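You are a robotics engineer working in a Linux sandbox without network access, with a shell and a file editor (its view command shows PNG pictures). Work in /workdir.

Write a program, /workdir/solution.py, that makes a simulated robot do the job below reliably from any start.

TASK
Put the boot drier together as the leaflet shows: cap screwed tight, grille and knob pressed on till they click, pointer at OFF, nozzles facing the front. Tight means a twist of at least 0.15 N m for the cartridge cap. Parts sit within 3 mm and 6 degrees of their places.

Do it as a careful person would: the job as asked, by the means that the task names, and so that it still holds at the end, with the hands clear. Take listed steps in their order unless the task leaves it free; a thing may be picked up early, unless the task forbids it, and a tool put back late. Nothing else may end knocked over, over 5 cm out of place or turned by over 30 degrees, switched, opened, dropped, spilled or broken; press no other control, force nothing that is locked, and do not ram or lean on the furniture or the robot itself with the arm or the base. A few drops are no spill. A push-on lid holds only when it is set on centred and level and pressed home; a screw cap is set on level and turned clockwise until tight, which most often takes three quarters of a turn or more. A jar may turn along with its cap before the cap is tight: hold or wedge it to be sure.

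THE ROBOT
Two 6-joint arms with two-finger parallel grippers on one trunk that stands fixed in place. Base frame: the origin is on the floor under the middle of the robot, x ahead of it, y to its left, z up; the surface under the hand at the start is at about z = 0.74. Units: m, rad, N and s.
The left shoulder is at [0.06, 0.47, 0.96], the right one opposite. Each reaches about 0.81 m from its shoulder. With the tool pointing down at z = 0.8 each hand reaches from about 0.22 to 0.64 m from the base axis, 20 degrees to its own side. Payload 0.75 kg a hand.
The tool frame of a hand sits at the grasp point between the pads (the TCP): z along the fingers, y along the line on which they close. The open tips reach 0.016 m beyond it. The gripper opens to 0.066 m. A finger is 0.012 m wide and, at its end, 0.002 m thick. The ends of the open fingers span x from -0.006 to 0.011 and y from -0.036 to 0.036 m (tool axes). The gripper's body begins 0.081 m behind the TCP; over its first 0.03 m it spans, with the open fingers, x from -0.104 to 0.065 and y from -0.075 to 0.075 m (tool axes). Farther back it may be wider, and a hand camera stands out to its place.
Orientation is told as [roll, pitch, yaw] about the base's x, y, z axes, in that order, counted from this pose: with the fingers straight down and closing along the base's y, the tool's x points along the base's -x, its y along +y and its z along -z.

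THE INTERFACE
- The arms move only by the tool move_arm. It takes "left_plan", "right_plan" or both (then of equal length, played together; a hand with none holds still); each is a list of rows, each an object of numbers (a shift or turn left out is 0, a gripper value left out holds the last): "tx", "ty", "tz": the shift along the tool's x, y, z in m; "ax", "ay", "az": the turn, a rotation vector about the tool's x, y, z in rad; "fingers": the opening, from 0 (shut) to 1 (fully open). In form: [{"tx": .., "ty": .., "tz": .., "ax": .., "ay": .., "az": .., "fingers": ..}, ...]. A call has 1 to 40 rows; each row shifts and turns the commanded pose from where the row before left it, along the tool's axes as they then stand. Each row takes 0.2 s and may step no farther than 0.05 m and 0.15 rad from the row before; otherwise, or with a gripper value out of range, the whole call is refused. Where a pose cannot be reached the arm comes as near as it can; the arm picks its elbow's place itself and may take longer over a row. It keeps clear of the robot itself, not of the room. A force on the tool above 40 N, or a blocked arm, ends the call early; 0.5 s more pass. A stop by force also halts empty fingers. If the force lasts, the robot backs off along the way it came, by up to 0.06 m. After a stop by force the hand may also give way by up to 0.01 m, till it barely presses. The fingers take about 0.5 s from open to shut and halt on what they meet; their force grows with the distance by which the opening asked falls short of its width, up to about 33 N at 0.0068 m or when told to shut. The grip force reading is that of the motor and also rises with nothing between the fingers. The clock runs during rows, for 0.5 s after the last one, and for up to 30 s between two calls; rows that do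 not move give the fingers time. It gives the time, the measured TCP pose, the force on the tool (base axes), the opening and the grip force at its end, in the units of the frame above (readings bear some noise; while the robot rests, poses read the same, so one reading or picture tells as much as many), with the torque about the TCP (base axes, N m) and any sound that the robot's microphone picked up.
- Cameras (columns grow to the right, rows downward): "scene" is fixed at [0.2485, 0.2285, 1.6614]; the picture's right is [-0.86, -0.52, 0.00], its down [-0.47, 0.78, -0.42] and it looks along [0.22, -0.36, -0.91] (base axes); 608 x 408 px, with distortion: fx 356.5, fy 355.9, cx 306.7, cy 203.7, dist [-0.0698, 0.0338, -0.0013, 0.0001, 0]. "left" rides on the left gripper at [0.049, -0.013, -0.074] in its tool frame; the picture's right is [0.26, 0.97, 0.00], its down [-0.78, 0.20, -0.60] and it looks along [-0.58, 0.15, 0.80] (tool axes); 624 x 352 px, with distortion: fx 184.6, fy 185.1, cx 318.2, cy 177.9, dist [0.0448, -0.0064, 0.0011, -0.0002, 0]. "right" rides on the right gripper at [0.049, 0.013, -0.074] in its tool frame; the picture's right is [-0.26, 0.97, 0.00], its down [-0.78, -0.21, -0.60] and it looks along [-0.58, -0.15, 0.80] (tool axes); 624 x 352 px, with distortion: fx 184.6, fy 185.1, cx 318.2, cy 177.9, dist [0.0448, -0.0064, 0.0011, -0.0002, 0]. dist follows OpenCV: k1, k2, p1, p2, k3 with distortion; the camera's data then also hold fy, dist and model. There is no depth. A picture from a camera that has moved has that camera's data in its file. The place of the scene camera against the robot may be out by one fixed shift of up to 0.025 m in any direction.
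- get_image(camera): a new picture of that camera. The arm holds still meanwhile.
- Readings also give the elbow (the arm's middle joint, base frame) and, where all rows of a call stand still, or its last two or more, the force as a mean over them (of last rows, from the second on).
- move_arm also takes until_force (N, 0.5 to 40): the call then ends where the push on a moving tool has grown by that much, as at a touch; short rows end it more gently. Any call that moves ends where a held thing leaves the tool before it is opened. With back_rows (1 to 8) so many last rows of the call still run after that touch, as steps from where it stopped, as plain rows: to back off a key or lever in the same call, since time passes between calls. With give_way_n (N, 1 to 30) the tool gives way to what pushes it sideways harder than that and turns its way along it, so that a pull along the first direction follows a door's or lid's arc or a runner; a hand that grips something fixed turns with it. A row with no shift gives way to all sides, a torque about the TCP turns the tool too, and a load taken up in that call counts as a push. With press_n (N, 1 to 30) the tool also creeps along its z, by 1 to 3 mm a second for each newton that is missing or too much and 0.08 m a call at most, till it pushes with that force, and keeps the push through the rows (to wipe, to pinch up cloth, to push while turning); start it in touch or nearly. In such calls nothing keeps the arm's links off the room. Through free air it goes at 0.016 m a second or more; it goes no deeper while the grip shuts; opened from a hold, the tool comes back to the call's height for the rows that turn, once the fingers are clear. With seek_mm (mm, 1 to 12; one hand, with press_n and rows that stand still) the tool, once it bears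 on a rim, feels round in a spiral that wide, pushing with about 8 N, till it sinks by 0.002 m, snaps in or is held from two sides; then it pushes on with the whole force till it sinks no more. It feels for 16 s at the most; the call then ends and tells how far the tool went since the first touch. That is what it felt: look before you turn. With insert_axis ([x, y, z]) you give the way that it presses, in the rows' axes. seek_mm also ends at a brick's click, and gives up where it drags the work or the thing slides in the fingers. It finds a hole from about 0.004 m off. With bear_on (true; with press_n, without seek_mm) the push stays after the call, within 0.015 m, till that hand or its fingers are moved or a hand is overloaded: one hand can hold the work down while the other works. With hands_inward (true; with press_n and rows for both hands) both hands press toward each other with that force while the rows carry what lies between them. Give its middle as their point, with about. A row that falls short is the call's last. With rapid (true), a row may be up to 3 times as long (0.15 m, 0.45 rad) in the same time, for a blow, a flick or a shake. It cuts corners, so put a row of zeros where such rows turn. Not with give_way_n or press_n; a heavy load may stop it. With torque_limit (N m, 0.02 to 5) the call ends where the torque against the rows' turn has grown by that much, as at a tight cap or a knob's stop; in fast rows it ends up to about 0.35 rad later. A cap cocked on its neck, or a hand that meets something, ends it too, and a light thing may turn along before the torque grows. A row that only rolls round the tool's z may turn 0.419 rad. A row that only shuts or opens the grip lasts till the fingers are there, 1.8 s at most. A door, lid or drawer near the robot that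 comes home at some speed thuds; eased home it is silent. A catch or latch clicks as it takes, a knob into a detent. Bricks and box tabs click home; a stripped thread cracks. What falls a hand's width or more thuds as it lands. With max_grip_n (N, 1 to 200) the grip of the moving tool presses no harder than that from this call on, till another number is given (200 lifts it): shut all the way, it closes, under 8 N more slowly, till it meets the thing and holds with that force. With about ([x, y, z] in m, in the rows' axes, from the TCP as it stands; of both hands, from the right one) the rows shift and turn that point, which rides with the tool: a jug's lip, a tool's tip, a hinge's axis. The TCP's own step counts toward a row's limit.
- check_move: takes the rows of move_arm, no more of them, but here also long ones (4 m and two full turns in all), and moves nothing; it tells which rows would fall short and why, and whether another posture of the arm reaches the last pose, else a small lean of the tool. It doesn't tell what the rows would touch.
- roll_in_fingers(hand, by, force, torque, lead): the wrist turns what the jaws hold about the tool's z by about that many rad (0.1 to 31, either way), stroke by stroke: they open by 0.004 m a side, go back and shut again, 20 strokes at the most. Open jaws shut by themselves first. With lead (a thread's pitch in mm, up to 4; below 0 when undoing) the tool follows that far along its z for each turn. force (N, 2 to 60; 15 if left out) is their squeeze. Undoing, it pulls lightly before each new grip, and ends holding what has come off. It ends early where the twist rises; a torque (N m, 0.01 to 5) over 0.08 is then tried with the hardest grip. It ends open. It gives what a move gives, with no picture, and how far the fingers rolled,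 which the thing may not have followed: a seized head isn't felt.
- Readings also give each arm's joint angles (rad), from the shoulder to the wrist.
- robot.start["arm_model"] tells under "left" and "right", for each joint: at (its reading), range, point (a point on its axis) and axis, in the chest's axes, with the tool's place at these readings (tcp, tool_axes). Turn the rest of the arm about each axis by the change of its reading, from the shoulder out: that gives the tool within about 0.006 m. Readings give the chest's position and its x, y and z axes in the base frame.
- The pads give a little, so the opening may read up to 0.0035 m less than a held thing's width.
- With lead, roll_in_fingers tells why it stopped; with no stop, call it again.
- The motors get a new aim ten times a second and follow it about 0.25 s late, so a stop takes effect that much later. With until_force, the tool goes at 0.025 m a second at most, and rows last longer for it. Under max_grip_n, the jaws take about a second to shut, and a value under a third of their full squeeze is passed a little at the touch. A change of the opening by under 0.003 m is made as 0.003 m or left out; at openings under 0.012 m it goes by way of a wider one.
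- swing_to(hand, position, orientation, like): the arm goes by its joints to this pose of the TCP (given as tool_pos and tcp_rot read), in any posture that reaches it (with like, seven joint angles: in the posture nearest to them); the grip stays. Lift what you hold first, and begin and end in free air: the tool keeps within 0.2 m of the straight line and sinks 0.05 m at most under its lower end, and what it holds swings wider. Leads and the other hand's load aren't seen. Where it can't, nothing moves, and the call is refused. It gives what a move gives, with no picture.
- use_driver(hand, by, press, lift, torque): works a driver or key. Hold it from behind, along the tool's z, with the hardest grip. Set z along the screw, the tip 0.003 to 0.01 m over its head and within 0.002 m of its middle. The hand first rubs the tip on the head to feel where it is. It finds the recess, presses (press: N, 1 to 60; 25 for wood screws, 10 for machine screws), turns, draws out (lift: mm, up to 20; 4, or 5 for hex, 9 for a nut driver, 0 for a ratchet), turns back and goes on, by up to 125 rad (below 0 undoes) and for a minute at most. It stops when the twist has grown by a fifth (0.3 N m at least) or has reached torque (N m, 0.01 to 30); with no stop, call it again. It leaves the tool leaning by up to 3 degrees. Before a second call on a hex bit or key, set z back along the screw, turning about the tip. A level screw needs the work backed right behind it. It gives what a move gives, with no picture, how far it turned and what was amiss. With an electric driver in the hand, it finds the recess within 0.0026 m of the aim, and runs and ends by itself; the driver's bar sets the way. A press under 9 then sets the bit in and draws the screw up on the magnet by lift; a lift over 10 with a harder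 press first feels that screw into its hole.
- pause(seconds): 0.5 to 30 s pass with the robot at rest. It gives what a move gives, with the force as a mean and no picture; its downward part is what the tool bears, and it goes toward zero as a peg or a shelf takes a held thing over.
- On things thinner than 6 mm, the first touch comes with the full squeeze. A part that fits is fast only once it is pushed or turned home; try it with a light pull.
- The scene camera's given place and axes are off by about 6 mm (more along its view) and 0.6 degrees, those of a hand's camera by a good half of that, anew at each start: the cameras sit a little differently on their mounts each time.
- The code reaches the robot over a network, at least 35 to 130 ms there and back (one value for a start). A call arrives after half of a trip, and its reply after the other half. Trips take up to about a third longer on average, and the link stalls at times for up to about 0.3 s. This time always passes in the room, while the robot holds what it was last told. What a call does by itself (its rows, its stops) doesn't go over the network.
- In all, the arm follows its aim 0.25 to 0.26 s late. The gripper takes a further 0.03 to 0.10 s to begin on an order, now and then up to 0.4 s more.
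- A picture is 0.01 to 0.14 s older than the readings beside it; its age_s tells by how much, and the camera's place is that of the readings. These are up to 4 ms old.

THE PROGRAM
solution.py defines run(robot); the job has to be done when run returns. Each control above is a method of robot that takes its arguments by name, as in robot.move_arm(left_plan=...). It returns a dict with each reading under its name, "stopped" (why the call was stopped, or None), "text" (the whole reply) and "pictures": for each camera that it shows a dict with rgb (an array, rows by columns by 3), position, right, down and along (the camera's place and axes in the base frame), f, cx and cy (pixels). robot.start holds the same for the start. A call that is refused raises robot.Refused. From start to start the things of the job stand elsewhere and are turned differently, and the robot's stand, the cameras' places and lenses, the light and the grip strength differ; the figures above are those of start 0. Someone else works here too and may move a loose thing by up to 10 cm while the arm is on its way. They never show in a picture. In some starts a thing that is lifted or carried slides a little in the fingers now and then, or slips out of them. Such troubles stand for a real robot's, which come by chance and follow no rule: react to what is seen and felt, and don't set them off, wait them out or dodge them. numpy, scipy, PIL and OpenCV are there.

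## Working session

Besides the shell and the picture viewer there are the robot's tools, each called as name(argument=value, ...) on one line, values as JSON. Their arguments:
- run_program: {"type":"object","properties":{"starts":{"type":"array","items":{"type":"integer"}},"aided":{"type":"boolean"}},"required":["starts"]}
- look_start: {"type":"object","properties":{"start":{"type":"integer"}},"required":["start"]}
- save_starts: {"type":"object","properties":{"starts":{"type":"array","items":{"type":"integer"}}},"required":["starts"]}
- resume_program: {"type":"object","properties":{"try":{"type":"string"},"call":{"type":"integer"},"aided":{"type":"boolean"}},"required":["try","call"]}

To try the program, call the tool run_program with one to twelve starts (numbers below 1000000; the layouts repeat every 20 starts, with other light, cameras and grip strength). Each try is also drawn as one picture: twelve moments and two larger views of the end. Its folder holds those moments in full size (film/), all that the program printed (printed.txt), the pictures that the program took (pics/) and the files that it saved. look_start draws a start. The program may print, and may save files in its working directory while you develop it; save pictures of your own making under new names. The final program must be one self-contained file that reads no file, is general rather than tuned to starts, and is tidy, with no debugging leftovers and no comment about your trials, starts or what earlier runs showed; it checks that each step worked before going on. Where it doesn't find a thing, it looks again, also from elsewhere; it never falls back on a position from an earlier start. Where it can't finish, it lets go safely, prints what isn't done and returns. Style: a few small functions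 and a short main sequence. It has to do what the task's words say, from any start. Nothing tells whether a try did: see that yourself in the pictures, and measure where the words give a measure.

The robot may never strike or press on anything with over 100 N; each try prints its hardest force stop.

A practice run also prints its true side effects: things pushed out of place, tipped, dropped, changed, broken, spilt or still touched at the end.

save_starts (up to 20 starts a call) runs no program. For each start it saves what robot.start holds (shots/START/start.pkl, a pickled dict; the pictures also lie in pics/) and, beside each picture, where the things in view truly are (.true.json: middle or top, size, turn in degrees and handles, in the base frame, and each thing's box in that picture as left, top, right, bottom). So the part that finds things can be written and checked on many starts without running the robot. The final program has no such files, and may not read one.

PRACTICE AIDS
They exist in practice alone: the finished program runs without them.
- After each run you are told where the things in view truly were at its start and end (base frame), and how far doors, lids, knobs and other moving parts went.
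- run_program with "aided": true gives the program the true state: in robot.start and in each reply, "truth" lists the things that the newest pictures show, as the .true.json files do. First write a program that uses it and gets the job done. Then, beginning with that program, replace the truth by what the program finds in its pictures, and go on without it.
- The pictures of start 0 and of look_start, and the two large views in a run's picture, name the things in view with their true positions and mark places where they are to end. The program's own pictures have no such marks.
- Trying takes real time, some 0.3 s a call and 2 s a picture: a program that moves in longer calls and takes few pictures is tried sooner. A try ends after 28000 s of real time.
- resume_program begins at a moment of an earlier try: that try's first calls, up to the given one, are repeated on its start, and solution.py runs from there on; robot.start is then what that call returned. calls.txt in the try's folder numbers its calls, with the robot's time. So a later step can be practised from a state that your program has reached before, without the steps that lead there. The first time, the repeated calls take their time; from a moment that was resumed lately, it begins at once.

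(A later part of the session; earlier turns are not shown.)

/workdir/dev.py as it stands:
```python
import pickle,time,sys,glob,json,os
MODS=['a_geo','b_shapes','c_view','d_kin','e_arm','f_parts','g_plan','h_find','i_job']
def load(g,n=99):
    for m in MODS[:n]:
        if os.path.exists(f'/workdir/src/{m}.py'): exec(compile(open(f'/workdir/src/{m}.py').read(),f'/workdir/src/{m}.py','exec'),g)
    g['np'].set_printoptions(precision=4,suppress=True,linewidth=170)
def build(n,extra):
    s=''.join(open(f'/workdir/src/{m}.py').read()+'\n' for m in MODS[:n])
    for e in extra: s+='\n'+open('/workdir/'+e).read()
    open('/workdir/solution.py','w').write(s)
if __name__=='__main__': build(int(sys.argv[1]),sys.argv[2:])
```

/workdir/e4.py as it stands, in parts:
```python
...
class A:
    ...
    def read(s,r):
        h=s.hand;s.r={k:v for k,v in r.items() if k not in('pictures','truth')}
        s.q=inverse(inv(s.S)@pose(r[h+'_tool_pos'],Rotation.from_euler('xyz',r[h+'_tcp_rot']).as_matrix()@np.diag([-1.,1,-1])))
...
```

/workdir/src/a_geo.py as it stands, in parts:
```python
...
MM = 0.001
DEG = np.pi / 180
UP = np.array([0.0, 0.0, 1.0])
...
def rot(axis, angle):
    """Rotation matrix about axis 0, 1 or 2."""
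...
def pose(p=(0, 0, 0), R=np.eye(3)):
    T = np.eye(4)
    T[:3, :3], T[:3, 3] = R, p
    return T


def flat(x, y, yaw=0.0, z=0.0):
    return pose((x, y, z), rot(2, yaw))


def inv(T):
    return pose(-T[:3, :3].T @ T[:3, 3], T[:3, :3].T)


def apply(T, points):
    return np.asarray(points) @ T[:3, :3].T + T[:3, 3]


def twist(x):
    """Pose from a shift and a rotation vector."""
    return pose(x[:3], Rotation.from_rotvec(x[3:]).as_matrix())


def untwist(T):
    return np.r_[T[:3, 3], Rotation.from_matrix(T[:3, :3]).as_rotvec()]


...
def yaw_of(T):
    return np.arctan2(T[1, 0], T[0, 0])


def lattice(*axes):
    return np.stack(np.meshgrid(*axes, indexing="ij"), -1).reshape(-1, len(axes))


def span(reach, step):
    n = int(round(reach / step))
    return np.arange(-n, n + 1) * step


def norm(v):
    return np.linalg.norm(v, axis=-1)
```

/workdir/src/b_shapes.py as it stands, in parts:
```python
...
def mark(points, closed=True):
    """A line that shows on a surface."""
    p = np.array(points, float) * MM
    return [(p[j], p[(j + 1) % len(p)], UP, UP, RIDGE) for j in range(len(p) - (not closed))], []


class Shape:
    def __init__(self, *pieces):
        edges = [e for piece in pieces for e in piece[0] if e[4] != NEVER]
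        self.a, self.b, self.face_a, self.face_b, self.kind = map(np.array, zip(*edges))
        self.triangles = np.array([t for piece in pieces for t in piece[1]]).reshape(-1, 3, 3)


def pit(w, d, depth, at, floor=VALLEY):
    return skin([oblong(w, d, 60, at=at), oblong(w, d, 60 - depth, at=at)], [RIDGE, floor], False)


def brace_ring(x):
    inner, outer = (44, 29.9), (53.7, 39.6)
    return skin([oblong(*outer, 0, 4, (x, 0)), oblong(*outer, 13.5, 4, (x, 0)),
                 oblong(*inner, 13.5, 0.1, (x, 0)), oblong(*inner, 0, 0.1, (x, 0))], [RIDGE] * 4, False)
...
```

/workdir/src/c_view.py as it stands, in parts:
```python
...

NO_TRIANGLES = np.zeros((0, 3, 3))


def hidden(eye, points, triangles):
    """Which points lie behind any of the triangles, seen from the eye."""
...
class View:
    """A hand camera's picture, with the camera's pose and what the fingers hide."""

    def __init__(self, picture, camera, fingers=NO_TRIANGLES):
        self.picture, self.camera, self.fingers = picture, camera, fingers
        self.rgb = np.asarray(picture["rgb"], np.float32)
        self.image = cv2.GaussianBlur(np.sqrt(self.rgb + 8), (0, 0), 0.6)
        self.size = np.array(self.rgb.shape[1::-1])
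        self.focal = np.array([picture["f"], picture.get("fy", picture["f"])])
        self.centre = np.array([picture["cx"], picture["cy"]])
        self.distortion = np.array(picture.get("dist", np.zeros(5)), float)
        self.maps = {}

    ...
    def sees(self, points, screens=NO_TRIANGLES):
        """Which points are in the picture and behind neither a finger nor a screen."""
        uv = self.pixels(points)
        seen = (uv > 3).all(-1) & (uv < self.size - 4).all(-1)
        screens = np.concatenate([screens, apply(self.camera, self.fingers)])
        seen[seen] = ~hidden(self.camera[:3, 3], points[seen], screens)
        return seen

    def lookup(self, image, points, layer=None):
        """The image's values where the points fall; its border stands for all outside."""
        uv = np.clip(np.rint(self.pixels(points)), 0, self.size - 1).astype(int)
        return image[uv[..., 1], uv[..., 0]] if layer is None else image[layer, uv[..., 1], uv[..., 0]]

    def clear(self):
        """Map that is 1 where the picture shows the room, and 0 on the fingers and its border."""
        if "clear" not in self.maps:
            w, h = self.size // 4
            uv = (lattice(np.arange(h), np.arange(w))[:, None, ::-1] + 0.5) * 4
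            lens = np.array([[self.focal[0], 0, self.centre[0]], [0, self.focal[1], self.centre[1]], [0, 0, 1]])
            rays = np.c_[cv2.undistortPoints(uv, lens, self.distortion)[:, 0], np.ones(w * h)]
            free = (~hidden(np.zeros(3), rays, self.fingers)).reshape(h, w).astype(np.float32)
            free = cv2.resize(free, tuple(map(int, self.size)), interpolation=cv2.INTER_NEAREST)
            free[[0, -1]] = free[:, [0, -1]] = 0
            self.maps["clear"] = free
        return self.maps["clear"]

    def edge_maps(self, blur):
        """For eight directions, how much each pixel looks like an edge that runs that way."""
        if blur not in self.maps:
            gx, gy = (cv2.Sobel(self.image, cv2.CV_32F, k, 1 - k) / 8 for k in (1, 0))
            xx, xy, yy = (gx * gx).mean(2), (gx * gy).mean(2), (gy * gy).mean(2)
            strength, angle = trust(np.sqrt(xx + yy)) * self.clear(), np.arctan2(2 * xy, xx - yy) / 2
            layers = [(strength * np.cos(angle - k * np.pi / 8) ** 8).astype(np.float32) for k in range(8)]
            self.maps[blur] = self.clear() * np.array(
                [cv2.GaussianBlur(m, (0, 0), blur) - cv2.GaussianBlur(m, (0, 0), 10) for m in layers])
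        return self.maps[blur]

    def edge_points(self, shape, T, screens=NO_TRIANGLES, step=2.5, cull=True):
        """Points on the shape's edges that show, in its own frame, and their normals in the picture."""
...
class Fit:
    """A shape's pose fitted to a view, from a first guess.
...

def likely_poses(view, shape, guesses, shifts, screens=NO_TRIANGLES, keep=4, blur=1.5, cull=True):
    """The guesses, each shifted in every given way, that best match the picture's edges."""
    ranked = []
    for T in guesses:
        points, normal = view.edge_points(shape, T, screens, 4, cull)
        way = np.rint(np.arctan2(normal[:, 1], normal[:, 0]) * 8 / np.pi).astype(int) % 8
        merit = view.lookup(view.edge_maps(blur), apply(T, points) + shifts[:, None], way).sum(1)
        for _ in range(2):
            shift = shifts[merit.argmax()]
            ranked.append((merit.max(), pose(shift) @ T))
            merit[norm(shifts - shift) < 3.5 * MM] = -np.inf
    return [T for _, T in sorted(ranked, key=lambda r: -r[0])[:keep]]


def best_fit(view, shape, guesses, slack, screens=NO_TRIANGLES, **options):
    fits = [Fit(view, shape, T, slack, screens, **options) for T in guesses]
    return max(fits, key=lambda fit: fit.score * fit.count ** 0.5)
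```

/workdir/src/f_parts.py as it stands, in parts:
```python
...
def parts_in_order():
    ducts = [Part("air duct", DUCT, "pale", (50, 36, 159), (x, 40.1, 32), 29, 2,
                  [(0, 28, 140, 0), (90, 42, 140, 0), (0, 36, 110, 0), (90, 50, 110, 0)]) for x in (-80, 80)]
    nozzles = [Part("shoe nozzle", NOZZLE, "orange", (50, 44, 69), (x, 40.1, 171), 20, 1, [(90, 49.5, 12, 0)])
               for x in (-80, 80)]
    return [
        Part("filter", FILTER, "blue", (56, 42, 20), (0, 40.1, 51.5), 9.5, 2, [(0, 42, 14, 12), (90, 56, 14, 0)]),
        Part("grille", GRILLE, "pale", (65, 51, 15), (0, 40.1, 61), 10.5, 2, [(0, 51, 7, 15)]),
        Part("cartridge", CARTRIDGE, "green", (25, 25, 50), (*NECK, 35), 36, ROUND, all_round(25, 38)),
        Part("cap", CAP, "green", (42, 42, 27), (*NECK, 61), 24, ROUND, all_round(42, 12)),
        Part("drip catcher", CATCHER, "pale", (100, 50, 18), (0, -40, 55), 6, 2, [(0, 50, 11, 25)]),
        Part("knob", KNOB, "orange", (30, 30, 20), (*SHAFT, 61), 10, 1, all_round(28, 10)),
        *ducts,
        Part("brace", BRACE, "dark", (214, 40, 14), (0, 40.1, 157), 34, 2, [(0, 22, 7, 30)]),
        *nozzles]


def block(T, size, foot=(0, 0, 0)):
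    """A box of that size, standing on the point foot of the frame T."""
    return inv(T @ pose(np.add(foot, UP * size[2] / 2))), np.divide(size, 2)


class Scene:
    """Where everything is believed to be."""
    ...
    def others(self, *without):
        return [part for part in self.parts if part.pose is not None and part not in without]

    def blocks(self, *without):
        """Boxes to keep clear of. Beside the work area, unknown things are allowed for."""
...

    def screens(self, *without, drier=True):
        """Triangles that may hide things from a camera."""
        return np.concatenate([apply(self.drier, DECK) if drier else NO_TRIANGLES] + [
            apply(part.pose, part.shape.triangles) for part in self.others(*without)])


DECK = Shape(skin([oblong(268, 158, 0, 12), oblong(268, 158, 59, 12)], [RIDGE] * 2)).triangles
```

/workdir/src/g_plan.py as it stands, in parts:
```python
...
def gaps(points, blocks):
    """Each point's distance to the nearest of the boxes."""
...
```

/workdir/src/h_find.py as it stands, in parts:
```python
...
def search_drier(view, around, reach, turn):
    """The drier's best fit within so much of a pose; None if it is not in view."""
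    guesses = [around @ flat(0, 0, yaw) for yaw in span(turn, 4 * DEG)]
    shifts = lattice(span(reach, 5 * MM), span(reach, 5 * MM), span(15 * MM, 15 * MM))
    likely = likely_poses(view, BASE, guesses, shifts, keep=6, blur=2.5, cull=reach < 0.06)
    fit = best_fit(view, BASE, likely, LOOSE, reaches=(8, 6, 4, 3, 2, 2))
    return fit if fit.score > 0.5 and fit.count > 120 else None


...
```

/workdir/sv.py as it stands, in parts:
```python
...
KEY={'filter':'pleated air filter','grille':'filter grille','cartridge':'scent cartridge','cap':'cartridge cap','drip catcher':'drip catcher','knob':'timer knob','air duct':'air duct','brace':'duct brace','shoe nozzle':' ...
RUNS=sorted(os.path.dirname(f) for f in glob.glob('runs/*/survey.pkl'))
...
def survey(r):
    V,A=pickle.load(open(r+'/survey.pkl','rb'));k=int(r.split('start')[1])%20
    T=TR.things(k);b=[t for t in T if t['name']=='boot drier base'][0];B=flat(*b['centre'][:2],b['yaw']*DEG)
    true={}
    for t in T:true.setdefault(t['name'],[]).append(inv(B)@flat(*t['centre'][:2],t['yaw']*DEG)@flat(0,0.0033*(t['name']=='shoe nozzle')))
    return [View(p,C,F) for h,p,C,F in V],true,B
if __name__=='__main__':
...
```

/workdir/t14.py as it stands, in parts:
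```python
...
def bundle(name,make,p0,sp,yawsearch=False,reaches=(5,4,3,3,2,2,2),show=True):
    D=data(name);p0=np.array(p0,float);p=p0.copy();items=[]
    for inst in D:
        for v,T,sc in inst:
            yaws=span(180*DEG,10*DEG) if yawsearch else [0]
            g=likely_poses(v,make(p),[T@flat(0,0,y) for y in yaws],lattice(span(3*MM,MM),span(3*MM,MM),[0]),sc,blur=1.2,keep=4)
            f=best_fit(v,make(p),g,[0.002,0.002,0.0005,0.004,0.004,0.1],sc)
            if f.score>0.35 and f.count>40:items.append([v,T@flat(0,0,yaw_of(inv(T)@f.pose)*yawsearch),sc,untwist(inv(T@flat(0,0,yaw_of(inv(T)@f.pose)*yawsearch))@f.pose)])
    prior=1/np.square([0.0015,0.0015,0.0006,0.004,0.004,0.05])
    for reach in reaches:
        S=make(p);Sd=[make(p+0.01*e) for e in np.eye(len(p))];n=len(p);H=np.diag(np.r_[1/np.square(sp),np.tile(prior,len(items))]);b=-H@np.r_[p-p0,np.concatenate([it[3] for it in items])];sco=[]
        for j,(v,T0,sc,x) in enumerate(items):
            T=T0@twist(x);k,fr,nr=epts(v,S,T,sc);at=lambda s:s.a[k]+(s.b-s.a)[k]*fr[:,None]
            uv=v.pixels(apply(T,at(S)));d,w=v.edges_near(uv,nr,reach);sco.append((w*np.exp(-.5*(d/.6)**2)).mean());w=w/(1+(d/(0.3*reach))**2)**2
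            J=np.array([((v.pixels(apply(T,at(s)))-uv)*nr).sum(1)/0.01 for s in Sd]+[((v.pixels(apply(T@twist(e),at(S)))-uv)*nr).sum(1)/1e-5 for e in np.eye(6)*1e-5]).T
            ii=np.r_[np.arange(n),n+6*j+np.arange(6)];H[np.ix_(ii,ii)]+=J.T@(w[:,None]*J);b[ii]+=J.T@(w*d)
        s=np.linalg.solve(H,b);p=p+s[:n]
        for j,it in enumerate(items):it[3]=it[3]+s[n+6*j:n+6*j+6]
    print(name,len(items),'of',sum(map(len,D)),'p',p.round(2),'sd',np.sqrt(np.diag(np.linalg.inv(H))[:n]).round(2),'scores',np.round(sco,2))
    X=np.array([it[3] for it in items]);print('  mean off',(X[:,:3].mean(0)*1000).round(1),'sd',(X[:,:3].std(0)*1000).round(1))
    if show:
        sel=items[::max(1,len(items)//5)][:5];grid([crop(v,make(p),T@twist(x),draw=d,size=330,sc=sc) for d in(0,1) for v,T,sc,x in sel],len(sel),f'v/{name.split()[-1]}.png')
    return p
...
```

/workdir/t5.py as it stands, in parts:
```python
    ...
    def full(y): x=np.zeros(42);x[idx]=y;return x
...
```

```bash
cd /workdir && python3 - <<'EOF'
s=open('src/c_view.py').read()
s=s.replace('''    def __init__(self, picture, camera, fingers=NO_TRIANGLES):
        self.picture, self.camera, self.fingers = picture, camera, fingers
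''','''    def __init__(self, picture, camera, fingers=NO_TRIANGLES, wood=(0, 0)):
        self.picture, self.camera, self.fingers, self.wood = picture, camera, fingers, wood
''')
a=s.index('    def clear(self):');b=s.index('    def edge_maps')
s=s[:a]+'''    def shows(self, triangles):
        """Map that is 1 where the picture shows any of the triangles (given in the camera's frame)."""
        w, h = self.size // 4
        uv = (lattice(np.arange(h), np.arange(w))[:, None, ::-1] + 0.5) * 4
        lens = np.array([[self.focal[0], 0, self.centre[0]], [0, self.focal[1], self.centre[1]], [0, 0, 1]])
        rays = np.c_[cv2.undistortPoints(uv, lens, self.distortion)[:, 0], np.ones(w * h)]
        covered = hidden(np.zeros(3), rays, triangles).reshape(h, w).astype(np.float32)
        return cv2.resize(covered, tuple(map(int, self.size)), interpolation=cv2.INTER_NEAREST)

    def clear(self):
        """Map that is 1 where the picture shows the room, and 0 on the fingers and its border."""
        if "clear" not in self.maps:
            self.maps["clear"] = np.pad(1 - self.shows(self.fingers)[1:-1, 1:-1], 1)
        return self.maps["clear"]

    def hue(self):
        """Maps of red against green and of green against blue, counted from the bench's wood."""
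        return -np.diff(np.log(self.image), axis=2) * 2 - self.wood

    def colour_maps(self):
        """How much each pixel looks grey, green and orange, from -1 to 1."""
        if "colours" not in self.maps:
            a, b = self.hue().transpose(2, 0, 1)
            likeness = [np.minimum(-b - 0.11, 0.1 - a) / 0.06, np.minimum(-a - 0.3, b + 0.05) / 0.1, (a - 0.22) / 0.08]
            self.maps["colours"] = (np.clip(likeness, -1, 1) * self.clear()).astype(np.float32).transpose(1, 2, 0)
        return self.maps["colours"]

'''+s[b:]
a=s.index('def likely_poses');b=s.index('def best_fit')
s=s[:a]+'''def likely_poses(views, shape, guesses, shifts, screens=NO_TRIANGLES, keep=4, blur=1.5, cull=True):
    """The guesses, each shifted in every given way, that best match the pictures' edges."""
    ranked = []
    for T in guesses:
        merit = np.zeros(len(shifts))
        for view in views:
            points, normal = view.edge_points(shape, T, screens, 4, cull)
            way = np.rint(np.arctan2(normal[:, 1], normal[:, 0]) * 8 / np.pi).astype(int) % 8
            merit += view.lookup(view.edge_maps(blur), apply(T, points) + shifts[:, None], way).sum(1)
        for _ in range(2):
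            shift = shifts[merit.argmax()]
            ranked.append((merit.max(), pose(shift) @ T))
            merit[norm(shifts - shift) < 3.5 * MM] = -np.inf
    return [T for _, T in sorted(ranked, key=lambda r: -r[0])[:keep]]


'''+s[b:]
s=s.replace('NO_TRIANGLES = np.zeros((0, 3, 3))\n','NO_TRIANGLES = np.zeros((0, 3, 3))\nGREY, GREEN, ORANGE = range(3)\n')
open('src/c_view.py','w').write(s)
for f in ('src/e_arm.py','src/h_find.py','t14.py','e9.py'):
    s=open(f).read();s=s.replace('likely_poses(view,','likely_poses([view],').replace('likely_poses(v,','likely_poses([v],');open(f,'w').write(s)
s=open('src/b_shapes.py').read()
s=s.replace('''for t in piece[1]]).reshape(-1, 3, 3)
''','''for t in piece[1]]).reshape(-1, 3, 3)

    def samples(self, count):
        """Points spread evenly over the surface."""
        a, b, c = self.triangles.transpose(1, 0, 2)
        area, steps = np.cumsum(norm(np.cross(b - a, c - a))), np.arange(count)
        k = np.searchsorted(area, (steps + 0.5) / count * area[-1])
        u, v = np.sqrt((steps * 0.618 + 0.3) % 1)[:, None], ((steps * 0.414 + 0.2) % 1)[:, None]
        return (1 - u) * a[k] + u * (v * b[k] + (1 - v) * c[k])
''')
s+='''LEAFLET = Shape(mark([(-210, 0, 0), (210, 0, 0), (210, 101.6, 279), (-210, 101.6, 279)]))
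'''
open('src/b_shapes.py','w').write(s)
s=open('src/f_parts.py').read()
s=s.replace('"pale"','GREY').replace('"dark"','GREY').replace('"blue"','GREY').replace('"green"','GREEN').replace('"orange"','ORANGE')
open('src/f_parts.py','w').write(s)
s=open('sv.py').read()
s=s.replace("    return [View(p,C,F) for h,p,C,F in V],true,B","""    V=[View(p,C,F) for h,p,C,F in V]
    for hand in (V[:7],V[7:]):
        P=lattice(span(.31,.01),span(.15,.01),[0]);w=np.median(np.concatenate([v.lookup(v.hue(),P[v.sees(P,DECK)]) for v in hand]),0)
        for v in hand:v.wood=w
    return V,true,B""")
open('sv.py','w').write(s)
EOF
cat > t16.py <<'EOF'
from sv import *
for r in RUNS[3:]:
    V,true,B=survey(r);t=time.time();out=''
    for x0,rx in((0,0.06),(0.55,0.12),(-0.65,0.15)):
        vs=sorted(V,key=lambda v:-len(v.edge_points(LEAFLET,flat(x0,0.17),DECK,8)[0]))[:6]
        g=likely_poses(vs,LEAFLET,[flat(x0,0.17,y) for y in span(8*DEG,2*DEG)],lattice(span(rx,0.005),span(0.09,0.005),[0]),DECK,keep=3,blur=2.5,cull=False)
        sc=[]
        for T in g:
            F=[Fit(v,LEAFLET,T,[0.004,0.004,0.001,0.003,0.003,0.02],DECK) for v in vs];sc.append(sum(f.score*f.count for f in F)/(1+sum(f.count for f in F)))
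        T=g[np.argmax(sc)];W=B@T;out+=' | %s %3d %.2f rob %s'%((T[:2,3]*1000).round(),yaw_of(T)/DEG,max(sc),(W[:2,3]*1000).round())
    L=true.get('leaflet');print(r[-2:],L and ((L[0]@flat(0,-0.0825))[:2,3]*1000).round(),out,'%.1fs'%(time.time()-t))
EOF
python3 t16.py
```

```text
23 None  | [-15. 180.]   0 0.53 rob [608.  17.] | [545. 255.]  -6 0.42 rob [ 683. -543.] | [-720.  195.]   0 0.68 rob [623. 722.] 6.6s
30 None  | [  5. 190.]  -2 0.62 rob [563.  76.] | [580. 255.]  -2 0.64 rob [ 638. -497.] | [-690.  220.]  -2 0.69 rob [581. 772.] 6.3s
40 None  | [  0. 210.]  -2 0.71 rob [656. -16.] | [430. 245.]   6 0.43 rob [ 698. -446.] | [-690.  235.]   0 0.69 rob [669. 674.] 6.6s
41 [-24. 138.]  | [-25. 140.]   4 0.68 rob [510.  82.] | [555. 260.]  -2 0.58 rob [ 640. -495.] | [-715.  220.]  -2 0.68 rob [577. 774.] 6.4s
42 None  | [ 15. 190.]   0 0.67 rob [552. -33.] | [445. 235.]   6 0.48 rob [ 597. -463.] | [-690.  215.]   0 0.65 rob [577. 672.] 6.3s
43 None  | [-15. 180.]   0 0.56 rob [608.  17.] | [545. 250.]  -8 0.43 rob [ 678. -543.] | [-720.  195.]   0 0.72 rob [623. 722.] 6.4s
44 None  | [  0. 195.]   0 0.71 rob [610.  15.] | [525. 260.]  -4 0.54 rob [ 675. -510.] | [-710.  215.]   0 0.70 rob [630. 725.] 6.3s
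45 None  | [ 20. 200.]  -2 0.65 rob [613. -11.] | [525. 250.]  -4 0.57 rob [ 689. -512.] | [-710.  250.]  -2 0.69 rob [624. 721.] 6.5s
46 [ 12. 183.]  | [ 15. 185.]  -2 0.62 rob [553.  12.] | [450. 250.]  -2 0.64 rob [ 634. -420.] | [-690.  235.]  -2 0.66 rob [579. 719.] 6.7s
47 None  | [ 20. 190.]   2 0.66 rob [654. -92.] | [445. 235.]   8 0.53 rob [ 691. -518.] | [-695.  205.]   2 0.66 rob [681. 622.] 6.4s
48 None  | [-10. 200.]   0 0.31 rob [565. -25.] | [530. 245.]   8 0.42 rob [ 610. -565.] | [-705.  210.]   0 0.70 rob [575. 670.] 6.4s
49 None  | [ 40. 200.]   2 0.68 rob [661.  27.] | [455. 215.]   0 0.61 rob [ 669. -389.] | [-705.  205.]   0 0.69 rob [679. 771.] 6.1s
```

```bash
cd /workdir && cat > t17.py <<'EOF'
from sv import *
ims=[]
for r,T in(('runs/016_start48',flat(-0.01,0.2)),('runs/016_start44',flat(0,0.195))):
    V,true,B=survey(r);g=lattice(np.arange(315,-20,-0.6),np.arange(-240,240,0.6))[:,::-1]
    P=apply(T@pose(R=rot(0,70*DEG)),np.c_[g,0*g[:,0]]*MM);acc=0;n=0
    for v in V:
        w=v.lookup(v.clear(),P)*(apply(inv(v.camera),P)[:,2]>0.03)/norm(P-v.camera[:3,3])**6;acc=acc+v.lookup(v.rgb,P)*w[:,None];n=n+w
    im=(acc/(n[:,None]+1e-9)).reshape(-1,800,3).astype(np.uint8).copy();cv2.rectangle(im,(50,30),(750,525),(255,0,255));ims.append(im)
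cv2.imwrite('v/a.png',np.hstack(ims)[...,::-1])
EOF
python3 t17.py
```

```text
(no output)
```

View /workdir/v/a.png

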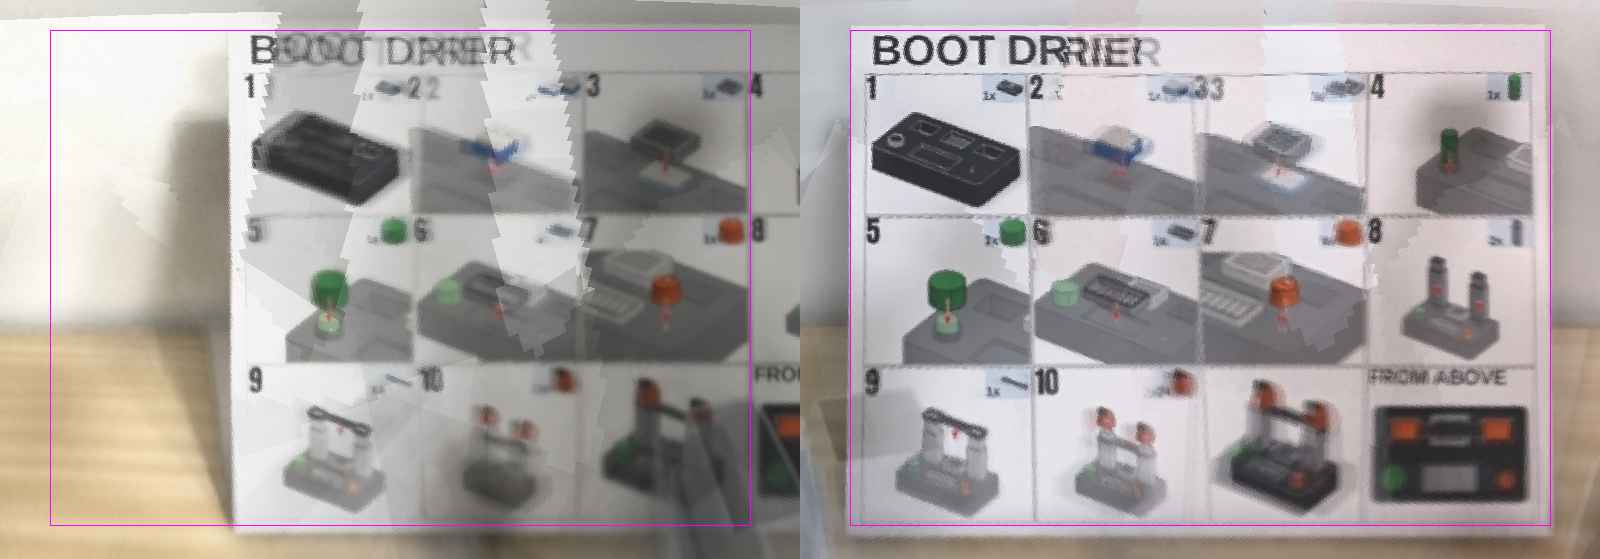

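```bash
cd /workdir && python3 - <<'EOF'
s=open('src/b_shapes.py').read()
s=s[:s.index('LEAFLET = ')]+'''SLOPE = np.array([[1, 0, 0], [0, np.sin(20 * DEG), np.cos(20 * DEG)]])  # the leaflet leans back
LEAFLET = Shape(mark([(-211, 0), (211, 0), (211, 304), (-211, 304)] @ SLOPE),
                *[mark([(x, 8), (x, 276)] @ SLOPE, False) for x in (-100.5, 0, 100.5)],
                *[mark([(-201, s), (201, s)] @ SLOPE, False) for s in (101, 190, 276)])
'''
open('src/b_shapes.py','w').write(s)
s=open('src/h_find.py').read()
s+='''

# ---------------------------------------------------------------- finding the parts

CELL = 4 * MM
LAYER = 10 * MM
AREA = span(0.4, CELL), np.arange(-0.24, 0.3, CELL)


def best_views(views, shape, T, screens, count):
    """The views that show most of the shape at T."""
    points = apply(T, shape.a[::max(1, len(shape.a) // 40)])
    worth = [view.sees(points, screens).mean() / norm(points.mean(0) - view.camera[:3, 3]) for view in views]
    return [views[k] for k in np.argsort(worth)[::-1][:count] if worth[k] > 0]


def agreement(views, shape, T, slack, screens):
    """How well the shape at T fits the views, from 0 to 1, and its pose by all of them."""
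    fits = [Fit(view, shape, T, slack, screens, reaches=(3, 2, 2)) for view in views]
    worth = np.array([fit.score * fit.count for fit in fits])
    step = worth @ [untwist(inv(T) @ fit.pose) for fit in fits] / (worth.sum() + 1e-9) if fits else np.zeros(6)
    return worth.sum() / (sum(fit.count for fit in fits) + 8), T @ twist(step)


def find_leaflet(views, scene):
    """The leaflet's pose; without a good fit, it is taken to stand right behind the drier."""
    screens, middle = scene.screens(), flat(0, 0.19)
    views = best_views(views, LEAFLET, middle, screens, 6)
    likely = likely_poses(views, LEAFLET, [middle @ flat(0, 0, yaw) for yaw in span(9 * DEG, 3 * DEG)],
                          lattice(span(0.2, 8 * MM), span(0.08, 6 * MM), [0]), screens, blur=3, cull=False)
    score, T = max((agreement(views, LEAFLET, T, [6 * MM, 6 * MM, MM, 0.003, 0.003, 0.03], screens) for T in likely),
                   key=lambda pair: pair[0])
    return (T if score > 0.4 else flat(0, 0.13)), score


def colour_space(views, scene):
    """For every cell above the bench, how grey, green and orange it looks from all sides."""
    cells = lattice(*AREA, np.arange(17) * LAYER).astype(np.float32)
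    total, count = 0, 0.3
    for view in views:
        behind = view.shows(apply(inv(view.camera), apply(scene.drier, DECK)))
        vivid = view.colour_maps().max(2, initial=0, where=[False, True, True])
        weight = view.clear() * np.maximum(1 - behind, vivid)
        seen = view.lookup(np.dstack([view.colour_maps() * weight[..., None], weight]), cells)
        total, count = total + seen[:, :3], count + seen[:, 3:]
    return (total / count).reshape(len(AREA[0]), len(AREA[1]), -1, 3)


def coloured_like(space, part, rest):
    """For every place on the bench: how well the part, resting so, matches the colours, and at which turn."""
    body = apply(rest, part.shape.samples(48))
    rim = cv2.convexHull(body[:, :2].astype(np.float32))[:, 0]
    rim = np.c_[rim + 14 * MM * rim / norm(rim)[:, None], np.zeros(len(rim))]
    points, weights = np.r_[body, rim], np.r_[np.full(len(body), 0.75 / len(body)), np.full(len(rim), -0.25 / len(rim))]
    padded = np.pad(space[..., part.colour], [(40, 40), (40, 40), (0, 0)])
    yaws, (nx, ny) = np.arange(0, 360, 10) * DEG, space.shape[:2]
    merit = np.zeros((len(yaws), nx, ny), np.float32)
    for layer, yaw in zip(merit, yaws):
        for (i, j, k), weight in zip(np.rint(points @ rot(2, yaw).T / [CELL, CELL, LAYER]).astype(int), weights):
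            layer += weight * padded[40 + i:40 + i + nx, 40 + j:40 + j + ny, np.clip(k, 0, space.shape[2] - 1)]
    return merit.max(0).ravel(), yaws[merit.argmax(0)].ravel()


def find_part(views, space, scene, part):
    """The likeliest pose of the part on a free piece of the bench, and how sure that is."""
    places, screens, rest = lattice(*AREA, [0]), scene.screens(part), np.eye(4)
    merit, yaws = coloured_like(space, part, rest)
    merit[gaps(places + UP * 0.04, scene.blocks(part, fixed=False), tall=True) < part.size.min() / 2 - 4 * MM] = -1
    best, floor = (0, None), max(0.1, merit.max() - 0.45)
    for _ in range(5):
        k = merit.argmax()
        if merit[k] > floor:
            guess = flat(*places[k, :2], yaws[k]) @ rest
            near = best_views(views, part.shape, guess, screens, 4)
            turns = span(10 * DEG, 2.5 * DEG) if part.size[0] > 0.2 else np.arange(0, 360 / part.turns, 12) * DEG
            likely = likely_poses(near, part.shape, [guess @ flat(0, 0, turn) for turn in turns],
                                  lattice(*[span(12 * MM, 2 * MM)] * 2, [0]), screens, keep=2)
            for T in likely:
                score, T = agreement(near, part.shape, T, [2 * MM, 2 * MM, MM, 0.005, 0.005, 0.1], screens)
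                DBG.append((part.name, round(float(merit[k]), 2), round(score, 2), (T[:2, 3] * 1000).round()))
                best = max(best, (score * min(1, 0.4 + merit[k]), T), key=lambda pair: pair[0])
        merit[norm(places - places[k]) < 25 * MM] = -1
    return best
'''
s=s.replace("merit[gaps(places + UP * 0.04, scene.blocks(part, fixed=False), tall=True) < part.size.min() / 2 - 4 * MM] = -1","merit[scene.elbow_room(places, part) < part.size.min() / 2 - 4 * MM] = -1")
open('src/h_find.py','w').write(s)
s=open('src/f_parts.py').read()
s=s.replace('''    def screens(self''','''    def elbow_room(self, places, *without):
        """How far each place on the bench is from the drier, the leaflet and the other parts."""
        boxes = [block(self.drier, (0.27, 0.16, 1)), block(self.leaflet, (0.42, 0.3, 1), (0, 0.15, 0))]
        boxes += [block(part.pose, part.size) for part in self.others(*without)]
        return np.min([norm(np.maximum(np.abs(apply(frame, places)) - half, 0)) for frame, half in boxes], 0)

    def screens(self''')
open('src/f_parts.py','w').write(s)
EOF
cat > t18.py <<'EOF'
from sv import *
DBG=[]
import sv;sv.DBG=DBG
sel=[r for r in RUNS if not sys.argv[1:] or r.split('start')[1] in sys.argv[1:]]
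for r in sel:
    V,true,B=survey(r);t=time.time();sc=Scene();sc.leaflet,s=find_leaflet(V,sc);out='%s leaf %.2f %s %.0fs'%(r[-2:],s,(sc.leaflet[:2,3]*1000).round(),time.time()-t)
    sp=colour_space(V,sc);out+=' %.0fs'%(time.time()-t)
    for p in sorted(sc.parts,key=lambda p:-p.size.prod()):
        DBG.clear();s,p.pose=find_part(V,sp,sc,p)
        if p.pose is None:out+=' | %s NONE'%p.name[-4:];continue
        e=min([untwist(inv(T)@p.pose) for T in true.get(KEY[p.name],[])] or [np.full(6,np.nan)],key=lambda e:norm(e[:2]));per=360/p.turns;ey=(e[5]/DEG+per/2)%per-per/2
        rival=max([d[2]*min(1,.4+d[1]) for d in DBG if norm(d[3]-p.pose[:2,3]*1000)>15]+[0])
        out+=' | %s %.2f/%.2f %.0f %.0f'%(p.name[-4:],s,rival,norm(e[:2])*1000,ey*(p.turns<9))
    print(out,'%.0fs'%(time.time()-t),flush=True)
EOF
(python3 t18.py 20 21 32 23 30 40 41 > o1.txt 2>&1 & python3 t18.py 42 43 44 45 46 47 48 49 > o2.txt 2>&1; wait); cat o1.txt o2.txt
```

```text
20 leaf 0.58 [  1. 205.] 5s 9s | duct 0.68/0.65 3 -2 | duct 0.65/0.23 2 0 | zzle 0.65/0.62 2 0 | zzle 0.62/0.24 2 1 | race 0.27/0.17 411 -87 | cher 0.53/0.25 2 3 | ille 0.90/0.25 1 0 | cap 0.86/0.00 1 -0 | lter 0.72/0.58 2 1 | idge 0.71/0.00 2 0 | knob 0.81/0.39 2 -3 32s
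21 leaf 0.52 [-25. 142.] 5s 6s | duct 0.70/0.60 1 0 | duct 0.60/0.24 2 0 | zzle 0.78/0.66 2 -0 | zzle 0.66/0.31 1 -1 | race 0.30/0.28 346 87 | cher 0.69/0.33 0 -0 | ille 0.82/0.22 2 -0 | cap 0.87/0.34 2 -0 | lter 0.66/0.56 3 0 | idge 0.61/0.37 nan nan | knob 0.80/0.42 1 -6 29s
32 leaf 0.60 [ 47. 197.] 4s 5s | duct 0.70/0.64 2 -0 | duct 0.64/0.23 2 2 | zzle 0.72/0.70 1 -1 | zzle 0.70/0.00 1 0 | race 0.26/0.13 481 86 | cher 0.66/0.13 2 -0 | ille 0.95/0.15 1 0 | cap 0.86/0.40 1 0 | lter 0.76/0.54 1 -1 | idge 0.84/0.37 1 -0 | knob 0.82/0.42 2 -3 26s
23 leaf 0.50 [-15. 178.] 5s 6s | duct 0.68/0.65 2 1 | duct 0.66/0.30 1 -1 | zzle 0.78/0.64 3 0 | zzle 0.64/0.27 0 -1 | race 0.24/0.23 414 -87 | cher 0.55/0.22 3 3 | ille 0.93/0.26 0 -0 | cap 0.86/0.30 1 0 | lter 0.77/0.59 1 -0 | idge 0.72/0.32 2 -0 | knob 0.80/0.42 2 -5 28s
30 leaf 0.49 [  6. 184.] 5s 7s | duct 0.73/0.72 2 -0 | duct 0.72/0.27 1 -0 | zzle 0.86/0.73 3 -0 | zzle 0.73/0.00 1 -1 | race 0.28/0.19 465 85 | cher 0.55/0.32 2 3 | ille 0.90/0.13 2 -1 | cap 0.89/0.31 2 -0 | lter 0.86/0.50 1 -0 | idge 0.82/0.41 1 0 | knob 0.79/0.43 1 -2 30s
40 leaf 0.55 [  1. 204.] 5s 9s | duct 0.76/0.61 2 0 | duct 0.61/0.27 3 1 | zzle 0.74/0.58 2 -1 | zzle 0.58/0.23 2 1 | race 0.24/0.16 413 -85 | cher 0.56/0.22 1 -2 | ille 0.92/0.15 2 0 | cap 0.89/0.00 1 -0 | lter 0.84/0.48 2 1 | idge 0.80/0.00 2 0 | knob 0.78/0.37 2 -4 31s
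41 leaf 0.52 [-24. 141.] 5s 7s | duct 0.67/0.61 1 0 | duct 0.61/0.21 2 -1 | zzle 0.80/0.61 2 -0 | zzle 0.61/0.00 1 2 | race 0.30/0.26 345 87 | cher 0.60/0.18 0 1 | ille 0.87/0.20 1 -0 | cap 0.86/0.31 2 -0 | lter 0.63/0.51 3 1 | idge 0.57/0.39 nan nan | knob 0.77/0.41 0 -4 29s
42 leaf 0.53 [ 16. 192.] 5s 9s | duct 0.70/0.65 1 0 | duct 0.65/0.25 1 0 | zzle 0.71/0.63 1 -0 | zzle 0.63/0.00 1 -0 | race 0.25/0.16 399 -89 | cher 0.53/0.30 1 2 | ille 0.91/0.30 0 -0 | cap 0.87/0.22 0 0 | lter 0.70/0.45 1 0 | idge 0.80/0.25 1 0 | knob 0.78/0.36 1 5 33s
43 leaf 0.50 [-15. 177.] 5s 6s | duct 0.72/0.71 2 1 | duct 0.71/0.27 1 -1 | zzle 0.78/0.72 2 1 | zzle 0.72/0.25 1 -0 | race 0.24/0.24 436 -83 | cher 0.57/0.43 3 2 | ille 0.94/0.16 0 -0 | cap 0.88/0.32 1 0 | lter 0.81/0.62 1 -0 | idge 0.83/0.37 1 0 | knob 0.83/0.44 2 -5 29s
44 leaf 0.59 [ -0. 190.] 5s 9s | duct 0.71/0.27 1 -0 | duct 0.27/0.24 309 65 | zzle 0.81/0.79 2 0 | zzle 0.79/0.00 1 1 | race 0.21/0.20 448 83 | cher 0.68/0.33 0 1 | ille 0.91/0.24 0 0 | cap 0.89/0.21 0 0 | lter 0.80/0.60 1 -0 | idge 0.82/0.28 0 -0 | knob 0.82/0.37 1 -7 31s
45 leaf 0.53 [ 18. 196.] 4s 7s | duct 0.74/0.68 1 -0 | duct 0.68/0.24 0 -0 | zzle 0.73/0.67 1 0 | zzle 0.67/0.00 0 -1 | race 0.28/0.18 440 -86 | cher 0.60/0.19 2 3 | ille 0.91/0.22 0 -0 | cap 0.83/0.38 1 0 | lter 0.79/0.61 1 0 | idge 0.78/0.35 1 -0 | knob 0.81/0.41 0 -8 32s
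46 leaf 0.55 [ 15. 188.] 4s 6s | duct 0.64/0.27 1 -0 | duct 0.27/0.20 106 -90 | zzle 0.81/0.78 3 -0 | zzle 0.78/0.00 1 0 | race 0.24/0.17 504 -85 | cher 0.58/0.16 1 1 | ille 0.92/0.22 2 -1 | cap 0.87/0.34 3 -0 | lter 0.77/0.55 1 -0 | idge 0.81/0.35 1 0 | knob 0.83/0.44 1 2 29s
47 leaf 0.49 [ 23. 187.] 4s 7s | duct 0.70/0.63 2 -1 | duct 0.63/0.24 2 -0 | zzle 0.73/0.68 1 -1 | zzle 0.68/0.22 3 -1 | race 0.26/0.16 485 81 | cher 0.52/0.28 1 -3 | ille 0.94/0.24 1 -1 | cap 0.86/0.26 2 0 | lter 0.81/0.34 1 -1 | idge 0.84/0.33 2 -0 | knob 0.83/0.32 2 -7 31s
48 leaf 0.44 [ 98. 197.] 4s 6s | duct 0.57/0.54 1 0 | duct 0.54/0.28 1 -1 | zzle 0.75/0.62 1 0 | zzle 0.62/0.00 1 -1 | race 0.29/0.17 482 88 | cher 0.55/0.26 5 0 | ille 0.88/0.18 0 0 | cap 0.87/0.27 0 0 | lter 0.70/0.50 0 0 | idge 0.76/0.31 1 -0 | knob 0.76/0.36 1 -8 26s
49 leaf 0.53 [ 39. 198.] 3s 4s | duct 0.71/0.62 1 -1 | duct 0.62/0.28 1 -1 | zzle 0.69/0.68 1 -0 | zzle 0.68/0.27 1 0 | race 0.28/0.18 475 83 | cher 0.49/0.17 1 -3 | ille 0.84/0.19 1 -1 | cap 0.83/0.21 1 -0 | lter 0.75/0.61 1 -0 | idge 0.78/0.00 2 -0 | knob 0.82/0.43 0 3 15s
```

```bash
cd /workdir && cat > t19.py <<'EOF'
from sv import *
ims=[]
for r,n in(('runs/016_start44','air duct'),('runs/016_start46','air duct'),('runs/016_start46','brace'),('runs/016_start40','brace')):
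    V,true,B=survey(r);sc=Scene();sp=colour_space(V,sc);p=[p for p in sc.parts if p.name==n][0];m,y=coloured_like(sp,p,np.eye(4));P=lattice(*AREA,[0])
    print(r,n,m.max(),[m[norm(P-T[:3,3])<0.006].max().round(2) for T in true[KEY[n]]])
    f=lambda a:cv2.resize(np.clip(a.T[::-1]*127+127,0,255).astype(np.uint8),None,fx=2,fy=2,interpolation=0)
    ims.append(np.hstack([f(sp[:,:,1,0]),f(sp[:,:,8,0]),f(m.reshape(sp.shape[:2]))]))
cv2.imwrite('v/a.png',np.vstack(ims))
EOF
python3 t19.py
```

```text
runs/016_start44 air duct 0.78679526 [np.float32(0.78), np.float32(0.62)]
runs/016_start46 air duct 0.80692524 [np.float32(0.64), np.float32(0.78)]
runs/016_start46 brace 0.7209457 [np.float32(0.46)]
runs/016_start40 brace 0.7193394 [np.float32(0.27)]
```

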